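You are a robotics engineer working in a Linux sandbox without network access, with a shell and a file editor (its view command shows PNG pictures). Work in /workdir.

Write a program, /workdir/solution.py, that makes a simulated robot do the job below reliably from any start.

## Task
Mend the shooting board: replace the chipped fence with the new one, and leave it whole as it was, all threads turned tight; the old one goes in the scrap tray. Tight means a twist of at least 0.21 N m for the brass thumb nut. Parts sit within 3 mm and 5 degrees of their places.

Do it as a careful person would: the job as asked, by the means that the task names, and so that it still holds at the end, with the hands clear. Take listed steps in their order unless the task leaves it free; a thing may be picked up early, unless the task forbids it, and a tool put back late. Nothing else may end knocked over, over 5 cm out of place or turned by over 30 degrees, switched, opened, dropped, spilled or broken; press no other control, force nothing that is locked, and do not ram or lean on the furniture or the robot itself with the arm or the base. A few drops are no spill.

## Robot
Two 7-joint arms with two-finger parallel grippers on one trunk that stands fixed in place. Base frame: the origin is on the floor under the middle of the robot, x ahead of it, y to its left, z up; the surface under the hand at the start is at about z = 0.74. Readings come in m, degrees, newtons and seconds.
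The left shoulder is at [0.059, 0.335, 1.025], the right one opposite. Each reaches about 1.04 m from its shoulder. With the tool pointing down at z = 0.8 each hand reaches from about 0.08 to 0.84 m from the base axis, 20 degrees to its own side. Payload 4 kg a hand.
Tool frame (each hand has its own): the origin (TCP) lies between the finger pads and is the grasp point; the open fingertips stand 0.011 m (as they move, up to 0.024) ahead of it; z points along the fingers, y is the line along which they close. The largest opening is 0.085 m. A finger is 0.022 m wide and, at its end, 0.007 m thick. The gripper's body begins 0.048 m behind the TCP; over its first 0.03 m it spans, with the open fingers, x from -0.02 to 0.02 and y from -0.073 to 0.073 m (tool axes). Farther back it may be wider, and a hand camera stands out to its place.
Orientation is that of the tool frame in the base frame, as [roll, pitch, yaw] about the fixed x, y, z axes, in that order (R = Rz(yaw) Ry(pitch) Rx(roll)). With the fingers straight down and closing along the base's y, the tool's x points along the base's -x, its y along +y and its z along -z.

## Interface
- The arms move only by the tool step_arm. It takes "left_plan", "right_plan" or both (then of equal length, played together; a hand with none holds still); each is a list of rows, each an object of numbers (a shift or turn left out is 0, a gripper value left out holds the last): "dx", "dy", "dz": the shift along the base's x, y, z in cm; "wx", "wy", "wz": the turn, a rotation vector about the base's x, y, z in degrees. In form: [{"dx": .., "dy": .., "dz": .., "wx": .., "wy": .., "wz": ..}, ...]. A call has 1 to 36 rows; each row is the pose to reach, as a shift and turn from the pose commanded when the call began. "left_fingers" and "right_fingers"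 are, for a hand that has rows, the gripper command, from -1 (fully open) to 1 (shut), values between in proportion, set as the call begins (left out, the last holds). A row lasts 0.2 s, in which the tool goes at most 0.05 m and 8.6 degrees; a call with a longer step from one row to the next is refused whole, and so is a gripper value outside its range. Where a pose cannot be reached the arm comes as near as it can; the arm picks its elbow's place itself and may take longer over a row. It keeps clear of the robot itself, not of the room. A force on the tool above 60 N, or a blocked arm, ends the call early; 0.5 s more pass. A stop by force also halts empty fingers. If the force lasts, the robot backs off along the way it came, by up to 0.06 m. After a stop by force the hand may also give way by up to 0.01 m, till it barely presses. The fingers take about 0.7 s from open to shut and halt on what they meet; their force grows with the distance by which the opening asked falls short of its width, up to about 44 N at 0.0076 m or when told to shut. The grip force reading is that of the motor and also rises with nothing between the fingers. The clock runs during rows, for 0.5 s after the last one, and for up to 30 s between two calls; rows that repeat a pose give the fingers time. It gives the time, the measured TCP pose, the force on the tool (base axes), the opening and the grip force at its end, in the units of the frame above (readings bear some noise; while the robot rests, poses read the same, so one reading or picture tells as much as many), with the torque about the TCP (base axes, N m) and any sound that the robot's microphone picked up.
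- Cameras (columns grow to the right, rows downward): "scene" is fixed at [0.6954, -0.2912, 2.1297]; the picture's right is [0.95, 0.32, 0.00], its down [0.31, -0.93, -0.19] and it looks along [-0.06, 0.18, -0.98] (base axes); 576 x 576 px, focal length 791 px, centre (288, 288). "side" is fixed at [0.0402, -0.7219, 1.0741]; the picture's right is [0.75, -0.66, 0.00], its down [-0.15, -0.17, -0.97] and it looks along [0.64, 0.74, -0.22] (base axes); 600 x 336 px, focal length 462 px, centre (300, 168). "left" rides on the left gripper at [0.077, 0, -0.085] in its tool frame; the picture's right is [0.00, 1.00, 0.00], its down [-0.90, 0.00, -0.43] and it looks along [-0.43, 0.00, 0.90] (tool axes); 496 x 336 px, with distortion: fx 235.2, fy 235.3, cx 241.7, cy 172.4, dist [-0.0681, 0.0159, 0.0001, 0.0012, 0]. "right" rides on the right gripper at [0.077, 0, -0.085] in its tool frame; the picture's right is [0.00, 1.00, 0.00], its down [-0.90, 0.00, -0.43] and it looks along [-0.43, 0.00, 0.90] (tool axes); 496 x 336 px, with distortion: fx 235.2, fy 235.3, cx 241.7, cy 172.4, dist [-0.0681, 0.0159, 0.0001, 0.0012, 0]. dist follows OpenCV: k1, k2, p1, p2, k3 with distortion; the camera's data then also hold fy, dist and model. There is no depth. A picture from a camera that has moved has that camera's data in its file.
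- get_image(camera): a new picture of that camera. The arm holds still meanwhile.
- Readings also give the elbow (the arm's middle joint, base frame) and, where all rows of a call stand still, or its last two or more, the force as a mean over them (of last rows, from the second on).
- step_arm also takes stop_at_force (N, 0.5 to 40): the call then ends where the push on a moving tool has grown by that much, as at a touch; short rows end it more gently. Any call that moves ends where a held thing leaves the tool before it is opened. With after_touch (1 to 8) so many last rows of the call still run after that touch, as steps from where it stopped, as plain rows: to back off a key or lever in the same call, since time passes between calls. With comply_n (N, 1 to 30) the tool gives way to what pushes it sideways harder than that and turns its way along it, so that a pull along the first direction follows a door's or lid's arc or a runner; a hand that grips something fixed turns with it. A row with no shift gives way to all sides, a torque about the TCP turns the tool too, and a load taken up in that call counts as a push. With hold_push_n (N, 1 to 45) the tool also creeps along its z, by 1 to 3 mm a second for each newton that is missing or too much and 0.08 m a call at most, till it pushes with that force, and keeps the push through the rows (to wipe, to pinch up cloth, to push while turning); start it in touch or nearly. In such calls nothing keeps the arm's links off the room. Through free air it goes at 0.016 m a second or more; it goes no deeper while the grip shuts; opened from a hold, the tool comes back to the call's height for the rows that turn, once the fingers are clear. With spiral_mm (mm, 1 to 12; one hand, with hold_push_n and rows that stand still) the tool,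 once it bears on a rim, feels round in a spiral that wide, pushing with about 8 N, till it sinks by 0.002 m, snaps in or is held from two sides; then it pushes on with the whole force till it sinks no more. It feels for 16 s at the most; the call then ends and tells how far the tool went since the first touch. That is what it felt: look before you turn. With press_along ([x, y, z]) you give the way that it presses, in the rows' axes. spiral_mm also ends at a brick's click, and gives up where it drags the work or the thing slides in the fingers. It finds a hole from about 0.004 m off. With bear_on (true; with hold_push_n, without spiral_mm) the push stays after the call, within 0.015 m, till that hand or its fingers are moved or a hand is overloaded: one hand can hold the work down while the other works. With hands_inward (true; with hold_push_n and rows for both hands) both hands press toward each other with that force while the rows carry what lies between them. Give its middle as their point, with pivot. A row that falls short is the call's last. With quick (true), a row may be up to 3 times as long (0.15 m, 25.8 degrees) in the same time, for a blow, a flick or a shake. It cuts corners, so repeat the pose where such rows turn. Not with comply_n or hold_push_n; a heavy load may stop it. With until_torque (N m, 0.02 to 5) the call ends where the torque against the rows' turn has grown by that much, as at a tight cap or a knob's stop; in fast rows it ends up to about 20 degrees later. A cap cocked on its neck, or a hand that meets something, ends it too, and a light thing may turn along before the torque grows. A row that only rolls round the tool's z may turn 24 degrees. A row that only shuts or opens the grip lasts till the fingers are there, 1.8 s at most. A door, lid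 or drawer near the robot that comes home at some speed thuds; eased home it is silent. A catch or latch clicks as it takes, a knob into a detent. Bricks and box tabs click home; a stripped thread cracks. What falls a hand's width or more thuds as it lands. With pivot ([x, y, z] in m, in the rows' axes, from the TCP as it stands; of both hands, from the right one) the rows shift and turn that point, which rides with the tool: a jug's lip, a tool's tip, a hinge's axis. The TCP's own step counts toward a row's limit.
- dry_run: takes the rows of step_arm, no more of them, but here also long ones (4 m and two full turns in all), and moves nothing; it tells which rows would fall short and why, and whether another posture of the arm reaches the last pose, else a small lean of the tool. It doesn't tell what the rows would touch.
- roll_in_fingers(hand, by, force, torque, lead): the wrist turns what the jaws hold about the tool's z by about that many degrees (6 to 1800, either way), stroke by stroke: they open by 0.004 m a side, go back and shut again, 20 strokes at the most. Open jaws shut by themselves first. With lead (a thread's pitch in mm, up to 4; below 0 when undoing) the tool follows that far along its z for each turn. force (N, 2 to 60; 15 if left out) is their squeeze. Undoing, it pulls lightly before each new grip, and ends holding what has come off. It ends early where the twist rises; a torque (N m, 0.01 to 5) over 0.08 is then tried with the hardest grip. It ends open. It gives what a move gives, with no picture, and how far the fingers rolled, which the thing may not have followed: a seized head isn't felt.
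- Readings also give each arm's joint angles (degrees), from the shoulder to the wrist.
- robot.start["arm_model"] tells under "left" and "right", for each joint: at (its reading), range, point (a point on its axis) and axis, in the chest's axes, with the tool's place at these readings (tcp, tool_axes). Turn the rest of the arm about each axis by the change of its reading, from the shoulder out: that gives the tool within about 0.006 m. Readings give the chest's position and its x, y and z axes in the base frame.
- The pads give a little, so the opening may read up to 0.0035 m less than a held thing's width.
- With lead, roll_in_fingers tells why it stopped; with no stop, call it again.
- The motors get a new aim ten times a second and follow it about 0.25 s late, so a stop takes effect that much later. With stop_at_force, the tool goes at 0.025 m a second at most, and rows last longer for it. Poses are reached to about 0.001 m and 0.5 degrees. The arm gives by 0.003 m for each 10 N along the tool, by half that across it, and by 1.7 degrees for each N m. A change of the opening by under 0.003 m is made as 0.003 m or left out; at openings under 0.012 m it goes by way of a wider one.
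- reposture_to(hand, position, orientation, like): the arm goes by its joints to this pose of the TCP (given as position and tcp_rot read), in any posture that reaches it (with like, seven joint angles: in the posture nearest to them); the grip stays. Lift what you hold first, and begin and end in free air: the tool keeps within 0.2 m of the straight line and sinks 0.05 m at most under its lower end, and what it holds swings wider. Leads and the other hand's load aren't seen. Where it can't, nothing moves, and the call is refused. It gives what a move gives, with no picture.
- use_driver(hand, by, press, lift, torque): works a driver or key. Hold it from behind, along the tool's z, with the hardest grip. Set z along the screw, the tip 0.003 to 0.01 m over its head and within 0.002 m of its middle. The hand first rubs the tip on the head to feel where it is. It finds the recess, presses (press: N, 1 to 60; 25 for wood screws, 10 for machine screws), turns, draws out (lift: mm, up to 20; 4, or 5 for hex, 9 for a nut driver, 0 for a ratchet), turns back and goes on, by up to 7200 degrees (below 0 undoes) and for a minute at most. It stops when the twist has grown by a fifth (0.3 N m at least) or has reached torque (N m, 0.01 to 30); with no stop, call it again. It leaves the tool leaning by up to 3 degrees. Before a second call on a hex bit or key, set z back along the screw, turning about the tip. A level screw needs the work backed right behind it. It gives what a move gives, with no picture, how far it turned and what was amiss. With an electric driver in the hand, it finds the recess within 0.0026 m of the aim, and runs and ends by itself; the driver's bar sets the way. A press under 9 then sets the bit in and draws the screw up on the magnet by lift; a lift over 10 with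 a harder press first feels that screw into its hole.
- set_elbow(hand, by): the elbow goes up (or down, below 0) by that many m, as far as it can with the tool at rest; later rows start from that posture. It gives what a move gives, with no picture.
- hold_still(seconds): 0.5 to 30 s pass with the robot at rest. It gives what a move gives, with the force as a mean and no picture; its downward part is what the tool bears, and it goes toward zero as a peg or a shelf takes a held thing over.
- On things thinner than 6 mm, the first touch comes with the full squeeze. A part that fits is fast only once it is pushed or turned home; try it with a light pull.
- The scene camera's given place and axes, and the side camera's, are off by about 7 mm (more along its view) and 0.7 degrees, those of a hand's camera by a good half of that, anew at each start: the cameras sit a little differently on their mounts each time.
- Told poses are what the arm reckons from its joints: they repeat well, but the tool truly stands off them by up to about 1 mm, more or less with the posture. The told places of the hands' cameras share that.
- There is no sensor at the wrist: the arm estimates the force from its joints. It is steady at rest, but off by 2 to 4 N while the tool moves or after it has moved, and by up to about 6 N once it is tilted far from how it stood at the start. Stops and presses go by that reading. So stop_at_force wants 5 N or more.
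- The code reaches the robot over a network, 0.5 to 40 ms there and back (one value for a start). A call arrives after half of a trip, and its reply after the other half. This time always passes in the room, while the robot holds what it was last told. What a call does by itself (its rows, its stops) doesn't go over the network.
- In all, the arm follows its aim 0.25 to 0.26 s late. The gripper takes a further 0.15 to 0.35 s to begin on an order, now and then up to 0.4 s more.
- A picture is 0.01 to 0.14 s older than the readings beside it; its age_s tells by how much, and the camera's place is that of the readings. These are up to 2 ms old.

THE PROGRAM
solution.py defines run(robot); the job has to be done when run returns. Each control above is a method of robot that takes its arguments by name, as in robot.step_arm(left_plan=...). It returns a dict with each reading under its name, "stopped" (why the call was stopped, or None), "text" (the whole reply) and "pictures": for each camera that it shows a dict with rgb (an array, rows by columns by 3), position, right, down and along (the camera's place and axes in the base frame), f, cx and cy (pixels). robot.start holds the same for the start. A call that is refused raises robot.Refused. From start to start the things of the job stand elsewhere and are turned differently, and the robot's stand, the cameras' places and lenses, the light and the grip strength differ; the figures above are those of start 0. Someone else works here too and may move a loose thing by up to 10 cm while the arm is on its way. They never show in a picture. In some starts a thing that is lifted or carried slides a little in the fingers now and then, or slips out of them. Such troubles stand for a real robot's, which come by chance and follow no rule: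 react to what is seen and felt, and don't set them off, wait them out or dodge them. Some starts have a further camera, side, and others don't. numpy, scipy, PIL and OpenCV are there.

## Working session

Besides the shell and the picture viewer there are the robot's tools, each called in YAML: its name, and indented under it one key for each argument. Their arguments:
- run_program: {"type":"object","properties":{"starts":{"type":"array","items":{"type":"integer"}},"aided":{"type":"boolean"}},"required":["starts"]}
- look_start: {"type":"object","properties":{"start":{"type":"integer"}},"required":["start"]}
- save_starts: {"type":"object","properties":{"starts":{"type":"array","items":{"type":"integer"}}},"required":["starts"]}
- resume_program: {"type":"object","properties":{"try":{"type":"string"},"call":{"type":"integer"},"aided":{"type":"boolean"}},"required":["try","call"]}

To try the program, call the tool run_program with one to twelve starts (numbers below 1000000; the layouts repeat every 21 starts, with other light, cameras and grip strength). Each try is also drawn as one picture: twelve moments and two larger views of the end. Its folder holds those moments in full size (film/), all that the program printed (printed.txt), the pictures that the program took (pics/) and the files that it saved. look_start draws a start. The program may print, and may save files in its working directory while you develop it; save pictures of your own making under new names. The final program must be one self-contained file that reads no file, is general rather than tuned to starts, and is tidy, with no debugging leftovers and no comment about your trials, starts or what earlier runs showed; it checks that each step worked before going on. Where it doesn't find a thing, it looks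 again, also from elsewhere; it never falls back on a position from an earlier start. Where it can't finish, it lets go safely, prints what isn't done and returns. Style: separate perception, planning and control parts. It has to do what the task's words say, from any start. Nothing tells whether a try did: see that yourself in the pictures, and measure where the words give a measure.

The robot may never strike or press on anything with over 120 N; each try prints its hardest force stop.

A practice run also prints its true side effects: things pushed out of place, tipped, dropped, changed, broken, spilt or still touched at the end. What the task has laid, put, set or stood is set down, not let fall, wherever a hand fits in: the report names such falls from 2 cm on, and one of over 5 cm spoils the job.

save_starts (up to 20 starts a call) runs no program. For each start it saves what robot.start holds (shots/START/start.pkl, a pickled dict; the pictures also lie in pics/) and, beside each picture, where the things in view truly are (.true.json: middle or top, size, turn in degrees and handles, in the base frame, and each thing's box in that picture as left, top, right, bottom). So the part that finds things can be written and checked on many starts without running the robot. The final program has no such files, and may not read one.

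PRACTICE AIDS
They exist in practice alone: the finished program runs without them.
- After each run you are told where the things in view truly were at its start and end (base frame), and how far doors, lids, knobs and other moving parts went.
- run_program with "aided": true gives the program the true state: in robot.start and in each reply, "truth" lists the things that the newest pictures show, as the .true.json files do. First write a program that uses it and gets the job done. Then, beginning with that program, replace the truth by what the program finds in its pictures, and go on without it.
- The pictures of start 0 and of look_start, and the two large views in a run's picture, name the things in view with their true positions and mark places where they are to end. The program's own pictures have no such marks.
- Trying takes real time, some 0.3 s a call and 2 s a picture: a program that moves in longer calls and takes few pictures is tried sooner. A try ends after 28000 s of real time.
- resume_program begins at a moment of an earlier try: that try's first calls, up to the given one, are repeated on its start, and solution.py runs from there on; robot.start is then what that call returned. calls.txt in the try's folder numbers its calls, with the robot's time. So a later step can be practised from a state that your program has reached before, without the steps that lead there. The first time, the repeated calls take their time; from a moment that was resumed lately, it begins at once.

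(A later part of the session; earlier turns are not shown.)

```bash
        goal = level(*frame[:3, 3], yaw_of(frame)) @ grip
        hand.move(raised(goal, part.kind.height + 0.008), step=0.02)
        if not hand.move(goal, step=0.005, stop_at_force=10) and hand.frame[2, 3] > goal[2, 3] + 0.002:
            hand.move(raised(hand.aim, 0.03))
            raise Trouble(f"the fingers met something above the {part.kind.name}")

    def take_hold(self, hand, part):
        if not hand.grip(part.kind):
            hand.set_fingers(part.kind.width + 0.016)
            hand.move(raised(hand.aim, 0.03))
            raise Trouble(f"the fingers did not close on the {part.kind.name}")
        local = inverse(hand.frame) @ part.frame
        local = spin("z", wrap(-yaw_of(local), 180)) @ local if part.kind.period else local
        local[1, 3] = 0.0
        part.put_at(hand.frame @ local, hand)
        hand.load = part

    def lift(self, hand, z):
        """Raise the load straight up until its lowest point is seen to be at z."""
        for _ in range(3):
            start = hand.aim
            if not hand.move(hand.above(start, z), step=0.005, stop_at_force=12):
                raise Trouble(f"the {hand.load.kind.name} sticks")
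            self.see_load(hand, hand.look())
            if lowest_z(hand.load.kind, hand.load.frame) > z - 0.004:
                return

    def pick(self, hand, part, grip_for):
        if hand.load is part:
            return
        grip = self.hover_over(hand, part, grip_for)
        z = CLEAR_Z if self.bench.is_fitted(part) else part.frame[2, 3] + 0.015
        self.reach_round(hand, part, grip)
        self.take_hold(hand, part)
        self.lift(hand, z)

    def tool_for(self, hand, frame):
        """The tool pose that puts the load at this pose, or at one that looks the same."""
        grip = inverse(hand.load.local)
        return hand.arm.handiest(hand.load.kind, frame, grip) @ grip

    def lower_to_rest(self, hand, frame):
        """Set the load down at this pose, let go and come away."""
        part = hand.load
        goal = self.tool_for(hand, frame)
        hand.move(raised(goal, 0.012), step=0.015)
        touched = not hand.move(raised(goal, -0.008), step=0.003, stop_at_force=6)
        if not touched or part.frame[2, 3] > frame[2, 3] + 0.007:
            hand.move(raised(hand.aim, 0.03), step=0.015)
            raise Trouble(f"the {part.kind.name} did not come to rest where it should")
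        hand.release(part.kind.width + 0.016)
        part.put_at(level(*part.frame[:2, 3], frame[2, 3], yaw_of(part.frame)))
        hand.move(raised(hand.aim, 0.055), step=0.015)

    def lay_aside(self, hand, near):
        """Set the load down on a bare spot of the table."""
        part, bench = hand.load, self.bench
        refused = []
        for _ in range(6):
            spots = free_spots(part.kind, bench.board.frame, bench.others(part) + refused, near)
            spot = next((spot for spot in spots if hand.arm.reaches(self.tool_for(hand, raised(spot, 0.1)))), None)
            if spot is None:
                break
            hand.travel(self.tool_for(hand, raised(spot, 0.045)))
            view = hand.look()
            self.see_load(hand, view)
            if is_bare(view, part.kind, spot, [(part.kind, part.frame)]):
                self.lower_to_rest(hand, spot)
                self.see_lying(hand, hand.look(), part)
                return
            refused.append((NUT, spot))
        raise Trouble(f"there is no room for the {part.kind.name}")

    def take_off(self, part):
        hand, bench = self.right, self.bench
        if part.kind is NUT and bench.is_fitted(part):
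            self.unscrew(hand, part)
        else:
            self.pick(hand, part, lambda frame: hand.arm.grip_for(part.kind, [frame]))
        aside = {NUT: (-0.18, -0.05), BAR: (-0.24, -0.22), OLD_FENCE: (-0.26, 0.12)}[part.kind]
        near = transform(bench.board.frame, (*aside, 0))
        self.lay_aside(hand, np.array([near[0], max(near[1], 0.06)]) if part is bench.old else near)

    # ---- Threads ------------------------------------------------------------------------------------

    def swing_to(self, hand, nut, grip, twist):
        """With the open fingers round a nut, turn the hand to this twist and close on it again."""
        frame = level(*nut.frame[:3, 3], hand.arm.azimuth(nut.frame))
        now = wrap(heading_of(hand.aim) - yaw_of(frame))
        path = screw_path(frame @ spin("z", now) @ grip, frame[:2, 3], twist - now, turn_step=20)
        if not hand.follow(path, quick=True) or not hand.grip(NUT):
            hand.set_fingers(NUT.width + 0.016)
            hand.move(raised(hand.aim, 0.03))
            raise Trouble("the fingers did not close on the nut")

    def turn(self, hand, nut, angle, **options):
        """Turn the gripped nut, following its thread up or down. Returns the angle turned."""
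        height, heading = nut.local[2, 3] - nut.seat[2, 3], heading_of(hand.aim)

        def height_after(turned):
            return np.clip(height + turned / 360 * PITCH, 0, THREAD_TURN / 360 * PITCH)

        path = screw_path(hand.aim, nut.frame[:2, 3], angle, height_after(angle) - height)
        if not hand.follow(path, **options):
            angle = angle / 2 + wrap(heading_of(hand.aim) - heading - angle / 2)
        self.bench.seat(nut, height_after(angle))
        return angle

    def unscrew(self, hand, nut):
        """Undo a nut stroke by stroke and lift it off."""
        grip = self.hover_over(hand, nut, lambda frame: hand.arm.strokes_for(frame)[0])
        swing = hand.arm.strokes_for(nut.frame)[1]
        self.reach_round(hand, nut, grip)
        for _ in range(int(1.5 * THREAD_TURN / (2 * swing))):
            self.swing_to(hand, nut, grip, -swing)
            at_tip = nut.local[2, 3] - nut.seat[2, 3] > (THREAD_TURN - swing) / 360 * PITCH
            self.turn(hand, nut, swing if at_tip else 2 * swing)
            if at_tip:
                loose = inverse(hand.frame) @ nut.frame
                if hand.comes_up():
                    nut.put_at(hand.frame @ loose, hand)
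                    hand.load = nut
                    self.lift(hand, CLEAR_Z)
                    return
                self.turn(hand, nut, swing)
            hand.set_fingers(NUT.width + 0.011)
        raise Trouble("the nut does not come off")

    def fit_nut(self, nut):
        hand, bench = self.right, self.bench
        if bench.is_fitted(nut):
            grip = self.hover_over(hand, nut, lambda frame: hand.arm.strokes_for(frame)[0])
            self.reach_round(hand, nut, grip)
        else:
            grip = hand.arm.strokes_for(bench.board.frame @ nut.seat)[0]
            self.pick(hand, nut, lambda frame: grip)
            self.start_thread(hand, nut)
        grip, swing = hand.arm.strokes_for(nut.frame)
        self.tighten(hand, nut, grip, swing)
        hand.move(hand.above(hand.aim, CLEAR_Z), step=0.015)

    def start_thread(self, hand, nut):
        """Put the held nut on its stud's tip and turn it until a pull shows that the thread has caught."""
        tip = THREAD_TURN / 360 * PITCH
        for _ in range(4):
            self.slide_on(hand, raised(nut.seat, tip))
            swing = min(hand.arm.strokes_for(nut.frame)[1], 70)
            hand.move(raised(hand.aim, hand.lag() - 0.001))
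            hand.follow(screw_path(hand.aim, nut.frame[:2, 3], -swing, -swing / 360 * PITCH))
            if not hand.comes_up():
                hand.release(NUT.width + 0.011)
                self.bench.seat(nut, tip - swing / 360 * PITCH)
                return
            self.lift(hand, CLEAR_Z)
        raise Trouble("the thread does not catch")

    def tighten(self, hand, nut, grip, swing):
        """Run a nut down stroke by stroke until the twist it holds is measured to be tight."""
        for _ in range(int(1.5 * THREAD_TURN / (2 * swing)) + 4):
            self.swing_to(hand, nut, grip, swing)
            room = 2 * swing
            free = (nut.local[2, 3] - nut.seat[2, 3]) / PITCH * 360 - 180
            if free > room:
                self.turn(hand, nut, -room)
                hand.set_fingers(NUT.width + 0.011)
                continue
            twists = []
            room += self.turn(hand, nut, 16 - room, until_torque=0.35)
            while room >= 4 and len(twists) < 10 and not (len(twists) >= 3 and np.mean(twists[-3:]) > TIGHT_TWIST + 0.05):
                room += self.turn(hand, nut, -4)
                twists.append(hand.torque[2])
            loaded = hand.torque[2]
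            hand.set_fingers(NUT.width + 0.011)
            if loaded - hand.torque[2] > TIGHT_TWIST:
                self.bench.seat(nut)
                return
        raise Trouble("the nut does not get tight")

    # ---- Onto the studs -----------------------------------------------------------------------------

    def line_up(self, hand, seat, height):
        """Hold the load over its seat with its underside at this height above the board's underside."""
        station = raised(seat, height - seat[2, 3])
        for _ in range(8):
            view = hand.look()
            self.see_load(hand, view)
            if not self.see_board(hand, view):
                return False
            goal = self.tool_for(hand, self.bench.board.frame @ station)
            error = difference(goal, hand.frame)
            if np.linalg.norm(error[:2]) > 0.01:
                return False
            if np.linalg.norm(error[:2]) < 0.0004 and abs(error[2]) < 0.002 and np.abs(error[3:]).max() < 0.5:
                break
            hand.move(displaced(hand.aim, error), step=0.005)
        return True

    def slide_on(self, hand, seat):
        """Bring the load down over the stud or studs until it rests on its seat."""
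        part, board = hand.load, self.bench.board

        def height():
            return (inverse(board.frame) @ part.frame)[2, 3]

        for _ in range(6):
            hand.travel(self.tool_for(hand, board.frame @ raised(seat, STUD_TOP + 0.012 - seat[2, 3])))
            if not self.line_up(hand, seat, STUD_TOP + 0.003):
                continue
            for _ in range(6):
                hand.ease_down(height() - seat[2, 3] + 0.004)
                if height() < seat[2, 3] + 0.002:
                    return
                if hand.wiggle(0.0009, 0.5):
                    continue
                if height() > STUD_TOP - 0.002:
                    break
                hand.move(raised(hand.aim, hand.lag() + 0.002))
                if not self.line_up(hand, seat, height()):
                    break
            self.lift(hand, TABLE_Z + STUD_TOP + 0.006)
        raise Trouble(f"the {part.kind.name} does not go over the studs")

    def fit_block(self, part):
        hand, bench = self.right, self.bench
        self.pick(hand, part, lambda frame: hand.arm.grip_for(part.kind, [frame, bench.board.frame @ part.seat]))
        self.slide_on(hand, part.seat)
        hand.release(part.kind.width + 0.016)
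        bench.seat(part)
        hand.move(hand.above(hand.aim, CLEAR_Z), step=0.015)
        self.check_seated(hand, [part])

    def check_seated(self, hand, parts):
        """Make sure in a picture that these parts sit in their places."""
        bench, view = self.bench, hand.look()
        if not self.see_board(hand, view):
            raise Trouble("the board has moved")
        for part in parts:
            fit = fit_pose(view, part.kind, part.frame, (0.002, 0.002, 0.002, 0.5, 1, 1), bench.others(part),
                           reaches=(5, 3, 2, 2))
            error = difference(fit.frame, part.frame)
            if not fit.good or np.linalg.norm(error[:3]) > 0.003:
                raise Trouble(f"the {part.kind.name} does not sit in its place")

    def inspect(self):
        hand, bench = self.right, self.bench
        middle = bench.board.frame @ bench.bar.seat
        hand.travel(tool_pose(place_of(raised(middle, 0.09)) - (0.03, 0, 0), 0, 15), hand.FULL_OPENING)
        self.check_seated(hand, [bench.bar, *bench.nuts])

    # ---- The scrap tray -----------------------------------------------------------------------------

    def scrap(self):
        hand, bench = self.left, self.bench
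        self.park(self.right)
        if bench.tray.lost:
            bench.search(hand, bench.tray)
        self.pick(hand, bench.old, lambda frame: hand.arm.grip_for(OLD_FENCE, [frame, bench.tray.frame]))
        for _ in range(5):
            expected = bench.tray.frame
            hand.travel(self.tool_for(hand, raised(expected, 0.07)))
            view = hand.look()
            self.see_load(hand, view)
            if self.see_lying(hand, view, bench.tray) \
                    and np.linalg.norm(difference(bench.tray.frame, expected)[:2]) < 0.015:
                break
        else:
            raise Trouble("the scrap tray does not stay in one place")
        self.lower_to_rest(hand, raised(bench.tray.frame, 0.006))

    # ---- Running ------------------------------------------------------------------------------------

    def attempt(self, step):
        """Do a step, beginning afresh after a trouble. Returns None, or what went wrong the last time."""
        for _ in range(ATTEMPTS):
            try:
                return step()
            except (Trouble, self.robot.Refused) as error:
                trouble = error
                print(f"Trouble: {trouble}.")
        return trouble

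    def clear_hands(self):
        for hand in (self.left, self.right):
            if hand.load is not None:
                self.attempt(lambda: self.lay_aside(hand, place_of(hand.frame)))
            if hand.load is None:
                self.attempt(lambda: self.park(hand))

    def run(self):
        steps = self.steps()
        while steps and self.attempt(steps[0][1]) is None:
            steps.pop(0)
        self.clear_hands()
        print("Not done: " + "; ".join(name for name, _ in steps) + "." if steps else "The board is mended.")


def run(robot):
    Job(robot).run()
E
cat > dev/hooks.py <<'E'


# ---------------- development hooks ----------------
import pickle, sys, time as _time, traceback
_LOG = open('log.txt', 'w', buffering=1)
def _log(*a): print(*a, file=_LOG)
def _r(v, n=1): return np.round(np.asarray(v, float), n).tolist()
_MM = np.repeat([1e3, 1], 3)
class _Rec:
    def __init__(s, robot):
        s._robot = robot; s.start = robot.start; s.Refused = robot.Refused; s.n = CALL0; s.last = robot.start; s.truth = []; s.job = None
    def step_arm(s, **kw):
        s.n += 1
        o = s._robot.step_arm(**kw); s.last = o; return o
    def get_image(s, **kw):
        s.n += 1
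        o = s._robot.get_image(**kw); s.truth = o.get('truth', [])
        pickle.dump((o, s.last, _state(s.job)), open(f'p{s.n:04d}_{kw["camera"]}.pkl', 'wb'))
        _log(f'{s.n:4d} PIC', kw['camera'], ' '.join(f"{t['name'].split()[-1] if 'fence' not in t['name'] else t['name'][:3]}{_r(np.array(t['centre'])*1e3,0)}/{t['yaw']:.0f}/{t['tilt']}".replace('.0','').replace(' ','') for t in s.truth if 'centre' in t and 'leaf' not in t['name']))
        return o
def _state(job):
    car = {id(job.bench.board): 'board', id(job.left): 'left', id(job.right): 'right'}
    return dict(things=[(car.get(id(t.carrier)), t.local, t.lost) for t in job.bench.things],
                hands={h.name: (h.aim, h.mount, h.calibrated, None if h.load is None else job.bench.things.index(h.load)) for h in (job.left, job.right)})
def _restore(job, st):
    car = {'board': job.bench.board, 'left': job.left, 'right': job.right, None: None}
    for t, (c, l, lost) in zip(job.bench.things, st['things']): t.carrier, t.local, t.lost = car[c], l, lost
    for h in (job.left, job.right):
        h.aim, h.mount, h.calibrated, i = st['hands'][h.name]; h.load = None if i is None else job.bench.things[i]
_follow = Hand.follow
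def _f(self, path, opening=None, **o):
    who = '<'.join(f.name for f in traceback.extract_stack()[-2:-5:-1])
    try: return _follow(self, path, opening, **o)
    finally:
        R = self.robot; L = R.last; h = self.name
        _log(f"{R.n:4d} {L['time']:.0f}s {h[0]} {who} n{len(path)} p{_r(place_of(self.frame)*1e3)} h{heading_of(self.frame):.0f} e{_r(difference(self.frame, self.aim)*_MM)} F{_r(self.force)} Tz{self.torque[2]} o{self.opening*1e3:.1f}/{L[h+'_gripper_force']:.0f} q{[int(q) for q in L[h+'_joint angles']]}".replace(', ', ','), L.get('heard') or '', (L['stopped'] or '')[:110])
Hand.follow = _f
_fit = fit_pose
def fit_pose(view, kind, guess, spread, others=(), **k):
    F = _fit(view, kind, guess, spread, others, **k)
    who = traceback.extract_stack()[-2].name
    if not who.startswith('<gen'):
        _log(f"       fit {who} {kind.name} s{F.support:.2f} c{F.colour:.2f} p{_r(place_of(F.frame)*1e3)} y{yaw_of(F.frame):.1f} d{_r(difference(F.frame, guess)*_MM)}".replace(', ', ','))
    return F
_cal = calibrate_mount
def calibrate_mount(*a):
    m, b, mis = _cal(*a); _log('       mount', _r(difference(m, np.eye(4))*_MM, 2), _r(place_of(b)*1e3), round(yaw_of(b), 2), 'misfit', round(mis, 1)); return m, b, mis
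_attempt = Job.attempt
def _a(self, step):
    R = self.robot
    def wrapped():
        pickle.dump(_state(self), open(f'state{R.n:04d}.pkl', 'wb'))
        name = next((n for n, s in self._steps if s is step), 'other')
        _log(f'==== {name} at call {R.n} t={R.last["time"]:.0f} real={_time.time()-_T0:.0f}')
        try: return step()
        except Exception as e: _log('!!!!', repr(e)); raise
    return _attempt(self, wrapped)
Job.attempt = _a
_T0 = _time.time()
def run(robot):
    R = _Rec(robot); job = R.job = Job(R)
    if STATE: _restore(job, pickle.load(open(STATE, 'rb')) if 'state' in STATE else pickle.load(open(STATE, 'rb'))[2])
    job._steps = job.steps()[FIRST:LAST]
    job.steps = lambda: list(job._steps)
    job.run()
    print('sim', R.last['time'], 'calls', R.n, 'real', round(_time.time() - _T0))
E
cat > dev/build.sh <<'E'
#!/bin/sh
# build.sh final | build.sh dev [FIRST LAST [STATE CALL0]]
cd /workdir
cat src/p*.py > solution.py
if [ "$1" = dev ]; then
  printf '\nFIRST, LAST, STATE, CALL0 = %s, %s, "%s", %s\n' "${2:-0}" "${3:-99}" "${4:-}" "${5:-0}" >> solution.py
  cat dev/hooks.py >> solution.py
fi
python3 -c "import ast;ast.parse(open('solution.py').read())" && wc -l solution.py
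E
chmod +x dev/build.sh; dev/build.sh dev 0 2; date
```

```text
1297 solution.py
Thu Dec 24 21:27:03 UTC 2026
```

run_program:
  starts: [1,10]
  aided: true

```text
start 1: the program ran to its end; ended at 244 s after 104 calls; force stops 0; side effects: none; picture: runs/011_start1/film.png
truly, at the start (base frame, m): new fence middle [0.751, -0.366, 0.752], turned -26.0 degrees; clamping bar middle [0.67, -0.135, 0.803], turned -90.0 degrees; brass thumb nut middle [0.62, -0.135, 0.818], turned -90.0 degrees; brass thumb nut middle [0.72, -0.135, 0.818], turned -90.0 degrees; chipped fence middle [0.67, -0.135, 0.784], turned -90.0 degrees; scrap tray top [0.645, 0.197, 0.746], turned -90.0 degrees; scrap tray middle [0.645, 0.197, 0.756], turned -90.0 degrees; shooting board middle [0.64, -0.065, 0.781], turned -90.0 degrees; shooting board leaflet middle [0.901, -0.038, 0.873], turned -86.0 degrees
truly, at the end (base frame, m): new fence middle [0.751, -0.366, 0.752], turned -26.0 degrees; clamping bar middle [0.67, -0.135, 0.803], turned -90.0 degrees; brass thumb nut middle [0.494, -0.105, 0.748], turned -141.0 degrees; brass thumb nut middle [0.72, -0.135, 0.818], turned -90.0 degrees; chipped fence middle [0.67, -0.135, 0.784], turned -90.0 degrees; scrap tray top [0.645, 0.197, 0.746], turned -90.0 degrees; scrap tray middle [0.645, 0.197, 0.756], turned -90.0 degrees
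Trouble: the board is not where it was seen.
Trouble: the thumb nut left the fingers.
Trouble: the thumb nut left the fingers.
Trouble: the fingers met something above the thumb nut.
Trouble: the fingers met something above the thumb nut.
Trouble: the fingers met something above the thumb nut.
Not done: take off the near nut.
sim 243.9 calls 104 real 276

start 10: the program ran to its end; ended at 185 s after 66 calls; force stops 0; side effects: none; picture: runs/011_start10/film.png
truly, at the start (base frame, m): new fence middle [0.568, -0.2, 0.752], turned 71.0 degrees; clamping bar middle [0.67, 0.015, 0.803], turned -90.0 degrees; brass thumb nut middle [0.62, 0.015, 0.818], turned -90.0 degrees; brass thumb nut middle [0.72, 0.015, 0.818], turned -90.0 degrees; chipped fence middle [0.67, 0.015, 0.784], turned -90.0 degrees; scrap tray top [0.645, 0.347, 0.746], turned -90.0 degrees; shooting board middle [0.64, 0.085, 0.781], turned -90.0 degrees; scrap tray middle [0.645, 0.347, 0.756], turned -90.0 degrees; shooting board leaflet middle [0.875, 0.034, 0.873], turned -90.0 degrees
truly, at the end (base frame, m): new fence middle [0.568, -0.2, 0.752], turned 71.0 degrees; clamping bar middle [0.67, 0.015, 0.803], turned -90.0 degrees; brass thumb nut middle [0.45, 0.031, 0.748], turned 39.0 degrees; brass thumb nut middle [0.72, 0.015, 0.818], turned -90.0 degrees; chipped fence middle [0.67, 0.015, 0.784], turned -90.0 degrees; scrap tray top [0.645, 0.347, 0.746], turned -90.0 degrees; scrap tray middle [0.645, 0.347, 0.756], turned -90.0 degrees
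The board is mended.
sim 185.1 calls 66 real 214
```

```bash
cd /workdir && ls && ls runs | tail -5 && wc -l src/*.py && cat src/p1_geometry.py src/p2_perception.py
```

```text
dev
out
pics
runs
shots
solution.py
src
start0
008_start3
009_start3
010_start3
011_start1
011_start10
  140 src/p1_geometry.py
  296 src/p2_perception.py
  138 src/p3_planning.py
  140 src/p4_control.py
  515 src/p5_job.py
 1229 total
"""Mend a shooting board: swap its chipped fence for the new one and tighten the thumb nuts again.

The file has five parts: geometry, perception (pictures to poses), planning (poses to hand paths),
control (hand paths to robot calls) and the job itself. Lengths are in metres, angles in degrees.
"""
import cv2
import numpy as np
from scipy.optimize import least_squares
from scipy.spatial.transform import Rotation

# ======================================================================================================
# Geometry
# ======================================================================================================
# A pose is a 4 x 4 matrix. A thing's frame lies in the middle of its underside, z up, x along a fence.

TABLE_Z = 0.74
UP = np.array([0.0, 0.0, 1.0])


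def pose(position=(0, 0, 0), rotation=None):
    matrix = np.eye(4)
    matrix[:3, 3] = position
    if rotation is not None:
        matrix[:3, :3] = rotation.as_matrix()
    return matrix


def spin(axis, angle):
    return pose(rotation=Rotation.from_euler(axis, angle, degrees=True))


def level(x, y, z, yaw=0.0):
    return pose((x, y, z)) @ spin("z", yaw)


def inverse(frame):
    return np.linalg.inv(frame)


def place_of(frame):
    return frame[:3, 3].copy()


def yaw_of(frame):
    return np.degrees(np.arctan2(frame[1, 0], frame[0, 0]))


def tilt_of(frame):
    return np.degrees(np.arccos(np.clip(frame[2, 2], -1, 1)))


def wrap(angle, period=360.0):
    return (angle + period / 2) % period - period / 2


def transform(frame, points):
    return np.asarray(points) @ frame[:3, :3].T + frame[:3, 3]


def difference(frame, origin):
    """Shift and rotation vector, in base axes, that lead from origin to frame."""
    turn = Rotation.from_matrix(frame[:3, :3] @ origin[:3, :3].T).as_rotvec(degrees=True)
    return np.concatenate([frame[:3, 3] - origin[:3, 3], turn])


def displaced(frame, step):
    """The frame after a shift and a turn about its own origin, both in base axes."""
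    moved = frame.copy()
    moved[:3, 3] += step[:3]
    if len(step) == 6:
        moved[:3, :3] = Rotation.from_rotvec(step[3:], degrees=True).as_matrix() @ frame[:3, :3]
    return moved


def raised(frame, height):
    return displaced(frame, UP * height)


def rectangle(x0, x1, y0, y1):
    return np.array([[x0, y0], [x1, y0], [x1, y1], [x0, y1]])


def oblong(length, width):
    return rectangle(-length / 2, length / 2, -width / 2, width / 2)


def circle(radius, centre=(0, 0), corners=24):
    angles = np.linspace(0, 2 * np.pi, corners, endpoint=False)
    return np.column_stack([np.cos(angles), np.sin(angles)]) * radius + centre


def sides_of(polygon):
    """Unit direction, outward normal and length of each side of a counter-clockwise polygon."""
    along = np.roll(polygon, -1, axis=0) - polygon
    lengths = np.linalg.norm(along, axis=1)
    along = along / lengths[:, None]
    return along, np.column_stack([along[:, 1], -along[:, 0]]), lengths


class Slab:
    """An upright convex prism; without height, an outline drawn on a top face."""

    def __init__(self, polygon, bottom, top, weight=1.0):
        self.polygon, self.bottom, self.top, self.weight = polygon, bottom, top, weight

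    def blocks(self, eye, points, margin):
        """Which lines of sight from eye to points pass through the slab, grown by margin."""
        _, outward, _ = sides_of(self.polygon)
        normals = np.vstack([np.column_stack([outward, np.zeros(len(outward))]), UP, -UP])
        offsets = np.concatenate([(outward * self.polygon).sum(axis=1), [self.top, -self.bottom]]) + margin
        rate = (points - eye) @ normals.T
        rate[np.abs(rate) < 1e-12] = 1e-12
        crossing = (offsets - normals @ eye) / rate
        enter = np.where(rate < 0, crossing, 0.0).max(axis=1)
        leave = np.where(rate > 0, crossing, 1.0).min(axis=1)
        return np.maximum(enter, 0.0) < np.minimum(leave, 1.0)


class Shape:
    """Slabs, with points sampled along their upper and lower outlines."""

    def __init__(self, slabs, spacing=0.004):
        self.solids = [slab for slab in slabs if slab.top > slab.bottom]
        rows = []
        for slab in slabs:
            levels = [(slab.top, slab.bottom), (slab.bottom, slab.top)][:1 + (slab.top > slab.bottom)]
            for corner, along, outward, length in zip(slab.polygon, *sides_of(slab.polygon)):
                count = max(1, round(length / spacing))
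                for share in (np.arange(count) + 0.5) / count:
                    for z, other in levels:
                        rows.append([*(corner + along * length * share), z, *along, 0, *outward, 0,
                                     other - z, slab.weight])
        rows = np.array(rows)
        self.points, self.tangents, self.normals = rows[:, 0:3], rows[:, 3:6], rows[:, 6:9]
        self.rises, self.weights = rows[:, 9], rows[:, 10]

    def blocks(self, frame, eye, points, margin):
        to_local = inverse(frame)
        eye, points = transform(to_local, eye), transform(to_local, points)
        return np.any([slab.blocks(eye, points, margin) for slab in self.solids], axis=0)


# ======================================================================================================
# Perception
# ======================================================================================================

# Surfaces as log brightness, log red/green and log green/blue, each less that of the table top.
PALETTE = {
    "table": (0.0, 0.0, 0.0),
    "wood": (0.75, 0.165, 0.34),
    "white": (1.05, 0.02, 0.06),
    "pale": (1.05, 0.08, 0.20),
    "grey": (0.25, 0.07, 0.14),
    "brown": (0.0, 0.30, 0.25),
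    "brass": (0.4, 0.23, 0.72),
    "red": (0.1, 0.85, 0.07),
}
PALETTE_SPREAD = np.array([0.4, 0.05, 0.07])
WORK_AREA = ((0.2, 1.0), (-0.7, 0.55))


class Kind:
    """A kind of thing: its shape, its size and the coloured patches it shows from above."""

    def __init__(self, name, size, slabs, patches, period, spacing=0.004):
        self.name, self.patches, self.period = name, patches, period
        self.length, self.width, self.height = size
        self.outline = oblong(self.length, self.width)
        self.shape = Shape(slabs, spacing)


STUD_SPAN = 0.10
STUD_LINE = (0.03, -0.07)
STUD_TOP = 0.082
BOARD_TOP = 0.032
PITCH = 0.00125


def drilled_block(name, size, colour):
    outline, height = oblong(*size[:2]), size[2]
    holes = [Slab(circle(0.0046, (x, 0), 16), height, height) for x in (-STUD_SPAN / 2, STUD_SPAN / 2)]
    return Kind(name, size, [Slab(outline, 0, height)] + holes, [(outline, colour)], 180, 0.003)


def shooting_board():
    runway, deck = rectangle(-0.12, -0.06, -0.165, 0.165), rectangle(-0.06, 0.12, -0.165, 0.165)
    screws = [Slab(circle(0.004, (x, y), 10), BOARD_TOP, BOARD_TOP, 0.5)
              for x in (-0.04, 0.10) for y in (-0.145, 0.145)]
    return Kind("shooting board", (0.24, 0.33, BOARD_TOP),
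                [Slab(runway, 0, 0.02, 0.1), Slab(deck, 0, BOARD_TOP)] + screws,
                [(runway, "white"), (deck, "wood")], 360)


BOARD = shooting_board()
OLD_FENCE = drilled_block("chipped fence", (0.178, 0.038, 0.024), "grey")
NEW_FENCE = drilled_block("new fence", (0.178, 0.038, 0.024), "pale")
BAR = drilled_block("clamping bar", (0.144, 0.026, 0.014), "brown")
NUT = Kind("thumb nut", (0.0293, 0.0293, 0.017),
           [Slab(circle(0.0147, corners=36), 0, 0.017), Slab(circle(0.0042, corners=16), 0.017, 0.017)],
           [(circle(0.0147), "brass")], 0)
TRAY = Kind("scrap tray", (0.23, 0.12, 0.032),
            [Slab(oblong(0.23, 0.12), 0, 0.032), Slab(oblong(0.218, 0.108), 0.032, 0.032, 0.3)],
            [(oblong(0.23, 0.12), "red")], 180)


def fingertip(opening):
    """How far the fingertips stand ahead of the TCP; they swing forward as they close."""
    return np.sqrt(0.0573 ** 2 - (opening / 2 - 0.0054) ** 2) - 0.0328


def finger_slabs(opening):
    """Generous boxes round both fingers, in the tool frame."""
    gap, tip = opening / 2, fingertip(opening)
    slabs = []
    for depth, inner, outer, back, front in ((0.011, gap, gap + 0.008, tip - 0.038, tip),
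                                             (0.008, gap + 0.004, gap + 0.019, -0.06, tip - 0.014),
                                             (0.019, gap / 2 + 0.005, gap + 0.013, -0.08, tip - 0.042),
                                             (0.014, gap, gap + 0.036, -0.06, tip - 0.047),
                                             (0.014, gap, 0.075, -0.09, tip - 0.058)):
        slabs += [Slab(rectangle(-depth, depth, inner, outer), back, front),
                  Slab(rectangle(-depth, depth, -outer, -inner), back, front)]
    return slabs


class View:
    """A picture and its camera. For a hand's camera, tool and opening tell where the fingers are."""

    def __init__(self, picture, mount=np.eye(4), tool=None, opening=None):
        self.rgb = picture["rgb"].astype(np.float32)
        self.told = pose(picture["position"])
        axes = np.column_stack([picture["right"], picture["down"], picture["along"]])
        self.told[:3, :3] = Rotation.from_matrix(axes).as_matrix()
        self.camera = self.told @ mount
        self.focal = np.array([picture["f"], picture.get("fy", picture["f"])])
        self.centre = np.array([picture["cx"], picture["cy"]]) - 0.5
        self.distortion = picture.get("dist", (0, 0, 0, 0, 0))
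        self.tool, self.opening = tool, opening
        red, green, blue = np.moveaxis(self.rgb, 2, 0)
        self.opponent = np.dstack([(red + green + blue) / 3, red - green, (red + green) / 2 - blue])
        self._misfits = None

    def project(self, points):
        local = transform(inverse(self.camera), points)
        depth = np.maximum(local[:, 2], 1e-3)
        x, y = np.clip(local[:, 0] / depth, -2, 2), np.clip(local[:, 1] / depth, -2, 2)
        k1, k2, p1, p2, k3 = self.distortion
        r2 = x * x + y * y
        radial = 1 + r2 * (k1 + r2 * (k2 + r2 * k3))
        return np.column_stack([x * radial + 2 * p1 * x * y + p2 * (r2 + 2 * x * x),
                                y * radial + 2 * p2 * x * y + p1 * (r2 + 2 * y * y)]) * self.focal + self.centre

    def sees(self, points, others=(), border=4):
        """Which points lie in the picture, hidden neither by the fingers nor by others, (kind, pose) pairs."""
        pixels, eye = self.project(points), place_of(self.camera)
        seen = np.all((pixels > border) & (pixels < np.array(self.rgb.shape[1::-1]) - 1 - border), axis=1)
        if self.tool is not None and seen.any():
            to_tool = inverse(self.tool)
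            local = transform(to_tool, points[seen])
            seen[seen] = ~np.any([slab.blocks(transform(to_tool, eye), local, 0.001)
                                  for slab in finger_slabs(self.opening)], axis=0)
        for kind, frame in others:
            seen &= ~kind.shape.blocks(frame, eye, points, 0.0015)
        return seen

    def colour_mask(self, colour):
        """The pixels that may show this surface of the palette."""
        if self._misfits is None:
            smooth = cv2.GaussianBlur(self.rgb, (0, 0), 1.0) + 4
            tones = np.log(np.dstack([smooth.mean(axis=2), smooth[..., 0] / smooth[..., 1],
                                      smooth[..., 1] / smooth[..., 2]]))
            dim = tones[(tones[..., 0] > np.log(35)) & (tones[..., 0] < np.log(110))]
            if len(dim):
                warmth = dim[:, 1] + dim[:, 2]
                tones -= np.median(dim[warmth < np.percentile(warmth, 15) + 0.1], axis=0)
            misfits = np.array([(((tones - tone) / PALETTE_SPREAD) ** 2).sum(axis=2) for tone in PALETTE.values()])
            self._misfits = dict(zip(PALETTE, misfits - misfits.min(axis=0)))
        return self._misfits[colour] < 1.0

    def colour_at(self, points, colour, others=()):
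        """For each point 1 if it has the colour, -1 if it has another, 0 if it cannot be seen."""
        seen = self.sees(points, others, border=1)
        column, row = np.rint(self.project(points[seen])).astype(int).T
        votes = np.zeros(len(points), np.float32)
        votes[seen] = 2.0 * self.colour_mask(colour)[row, column] - 1
        return votes

    def edge_offsets(self, pixels, normals, darkening, reach):
        """Distance along each normal to the likeliest edge within reach pixels; NaN where there is none.

        Where darkening is set, only edges count that get darker along the normal.
        """
        steps = np.arange(-reach - 2, reach + 2.01, 0.5)
        tangents = normals[:, ::-1] * (1, -1)
        profiles = 0
        for aside in (-1, 0, 1):
            grid = ((pixels + aside * tangents)[:, None] + steps[:, None] * normals[:, None]).astype(np.float32)
            profiles = profiles + cv2.remap(self.opponent, grid[..., 0], grid[..., 1], cv2.INTER_CUBIC,
                                            borderMode=cv2.BORDER_REPLICATE) / 3
        slope = (profiles[:, 3:-1] + profiles[:, 4:] - profiles[:, 1:-3] - profiles[:, :-4]) / 3
        strength = np.linalg.norm(slope, axis=2) * ~(darkening[:, None] & (slope[..., 0] > 0))
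        before, here, after = strength[:, :-2], strength[:, 1:-1], strength[:, 2:]
        steps = steps[3:-3]
        merit = np.where((here > before) & (here >= after) & (here > 3.0),
                         np.sqrt(here) * np.exp(-(steps / reach) ** 2), 0)
        rows, best = np.arange(len(pixels)), merit.argmax(axis=1)
        before, here, after = before[rows, best], here[rows, best], after[rows, best]
        offsets = steps[best] + 0.25 * (after - before) / np.maximum(2 * here - before - after, 1e-6)
        return np.where(merit[rows, best] > 0, offsets, np.nan)


class Fit:
    """A fitted pose, with the share of its outline that lies on edges and of its top that has its colour."""

    def __init__(self, frame, support=0.0, colour=0.0):
        self.frame, self.support, self.colour = frame, support, colour
        self.good = support > 0.6 and colour > 0.5
        self.merit = support + 0.5 * colour


def colour_share(view, kind, frame, others):
    votes = []
    for polygon, colour in kind.patches:
        middle = polygon.mean(axis=0)
        rim = np.vstack([polygon, (polygon + np.roll(polygon, 1, axis=0)) / 2])
        spots = np.vstack([middle + (rim - middle) * share for share in (0.4, 0.5, 0.7, 0.8)])
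        spots = transform(frame, np.column_stack([spots, np.full(len(spots), kind.height)]))
        votes.append(view.colour_at(spots, colour, others))
    votes = np.concatenate(votes)
    return (votes > 0).sum() / max((votes != 0).sum(), 4)


def outline_in(view, kind, frame, others):
    """The visible outline points of a thing, with their pixels, outward image normals and weights,
    whether a shaded side face lies beyond them, and whether they run along the thing's x."""
    shape, eye = kind.shape, place_of(view.camera)
    to_eye = transform(inverse(frame), eye) - shape.points
    side_shows = ((to_eye * shape.normals).sum(axis=1) > 0) & (shape.rises != 0)
    points = transform(frame, shape.points)
    keep = side_shows | ((shape.rises <= 0) & (to_eye[:, 2] > 0))
    keep &= view.sees(points, others) & ~shape.blocks(frame, eye, points, -0.0003)
    points = points[keep]
    pixels = view.project(points)
    tangents = view.project(points + 1e-4 * shape.tangents[keep] @ frame[:3, :3].T) - pixels
    normals = tangents[:, ::-1] * (-1, 1) / np.maximum(np.linalg.norm(tangents, axis=1), 1e-9)[:, None]
    across = view.project(points + shape.rises[keep, None] * frame[:3, 2]) - pixels
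    face = np.abs((across * normals).sum(axis=1))
    weights = shape.weights[keep] * np.where(shape.rises[keep] > 0, 0.3, 1.0)
    weights[side_shows[keep] & (face > 0.4) & (face < 3.0)] *= 0.1    # two edges blur into one there
    creases = side_shows[keep] & (shape.rises[keep] < 0) & (face >= 3.0)
    return points, pixels, normals, weights, creases, np.abs(shape.tangents[keep, 0]) > 0.7


def fit_pose(view, kind, guess, spread, others=(), reaches=(10, 7, 5, 3, 2, 2)):
    """Move a thing from guess until its outline lies on the picture's edges.

    spread is how far the guess may be off: along and about the thing's own x, y and z.
    """
    axes = np.kron(np.eye(2), guess[:3, :3].T)
    prior = axes.T @ np.diag(1 / np.square(spread)) @ axes
    frame = guess
    for reach in reaches:
        points, pixels, normals, weights, creases, lengthwise = outline_in(view, kind, frame, others)
        if len(points) < 12:
            return Fit(frame)
        offsets = view.edge_offsets(pixels, normals, creases, reach)
        found, offsets = np.isfinite(offsets), np.nan_to_num(offsets)
        pull = np.column_stack([((view.project(points + 1e-5 * axis) - pixels) * normals).sum(axis=1) / 1e-5
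                                for axis in np.eye(3)])
        jacobian = np.hstack([pull, np.radians(np.cross(points - place_of(frame), pull))])
        step, strayed = np.zeros(6), difference(frame, guess)
        for scale in (reach / 2, reach / 4, reach / 6):
            trust = found * weights / (1 + ((offsets - jacobian @ step) / scale) ** 2) ** 2 / (reach / 3) ** 2
            step = np.linalg.solve(jacobian.T @ (trust[:, None] * jacobian) + prior,
                                   jacobian.T @ (trust * offsets) - prior @ strayed)
        frame = displaced(frame, step)
    on_edge = found & (np.abs(offsets - jacobian @ step) < 0.9)
    support = min(weights[on_edge & group].sum() / max(weights[group].sum(), 6.0)
                  for group in (lengthwise, ~lengthwise))
    return Fit(frame, support, colour_share(view, kind, frame, others))


def likely_places(view, kind, bottom, others, count=3):
    """Level poses, best first, where the colours seen from above match a thing that lies at this height."""
    cell = 0.004 if kind.width > 0.1 else 0.002
    xs, ys = np.arange(*WORK_AREA[0], cell), np.arange(*WORK_AREA[1], cell)
    grid = np.stack(np.meshgrid(xs, ys, [bottom + kind.height], indexing="ij"), axis=-1).reshape(-1, 3)
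    votes = [view.colour_at(grid, colour, others).reshape(len(xs), len(ys)) for _, colour in kind.patches]
    half = int(np.hypot(kind.length, kind.width) / 2 / cell) + 6
    best, best_yaw = np.full((len(xs), len(ys)), -np.inf), np.zeros((len(xs), len(ys)))
    for yaw in np.arange(0, max(kind.period, 1), 5.0):
        score = 0
        for vote, (polygon, _) in zip(votes, kind.patches):
            inside = np.zeros((2 * half + 1, 2 * half + 1), np.uint8)
            corners = polygon @ spin("z", yaw)[:2, :2].T / cell + half
            cv2.fillConvexPoly(inside, np.rint(corners[:, ::-1] * 16).astype(np.int32), 1, shift=4)
            around = cv2.dilate(inside, np.ones((9, 9), np.uint8)) - inside
            kernel = (inside / inside.sum() - 0.5 * around / around.sum()).astype(np.float32)
            score = score + cv2.filter2D(vote, -1, kernel, borderType=cv2.BORDER_CONSTANT) / len(votes)
        best_yaw[score > best] = yaw
        best = np.maximum(best, score)
    places = []
    while len(places) < count and best.max() > 0.4:
        i, j = np.unravel_index(best.argmax(), best.shape)
        places.append(level(xs[i], ys[j], bottom, best_yaw[i, j]))
        best[np.hypot(*np.meshgrid(xs - xs[i], ys - ys[j], indexing="ij")) < max(kind.width, kind.length / 3)] = 0
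    return places


def is_bare(view, kind, frame, others):
    """Whether nothing is seen lying where this thing would be set down on the table."""
    x, y = np.meshgrid(np.linspace(-1, 1, 25) * (kind.length / 2 + 0.01), np.linspace(-1, 1, 25) * 0.04)
    spots = transform(frame, np.column_stack([x.ravel(), y.ravel(), np.zeros(x.size)]))
    return (view.colour_at(spots, "table", others) < 0).mean() < 0.06


def calibrate_mount(views, frames):
    """How a hand's camera really sits, from the board's fitted pose in views from several sides.

    Returns the correction to the camera's told pose, the board's pose and the largest misfit left.
    """
    sightings = [(view.told, inverse(view.camera) @ frame) for view, frame in zip(views, frames)]
    noise = np.repeat([0.0005, 0.15], 3)

    def unpack(values):
        return displaced(np.eye(4), values[:6]), level(values[6], values[7], TABLE_Z, values[8])

    def misfits(values):
        mount, board = unpack(values)
        middle = pose((*STUD_LINE, BOARD_TOP))
        errors = [difference(told @ mount @ seen @ middle, board @ middle) / noise for told, seen in sightings]
        return np.concatenate(errors + [values[:6] / np.repeat([0.005, 0.5], 3)])

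    start = np.concatenate([np.zeros(6), place_of(frames[0])[:2], [yaw_of(frames[0])]])
    result = least_squares(misfits, start, x_scale=[0.001] * 3 + [0.1] * 3 + [0.001, 0.001, 0.1], loss="soft_l1",
                           f_scale=2)
    return *unpack(result.x), np.abs(result.fun[:-6]).max()
```

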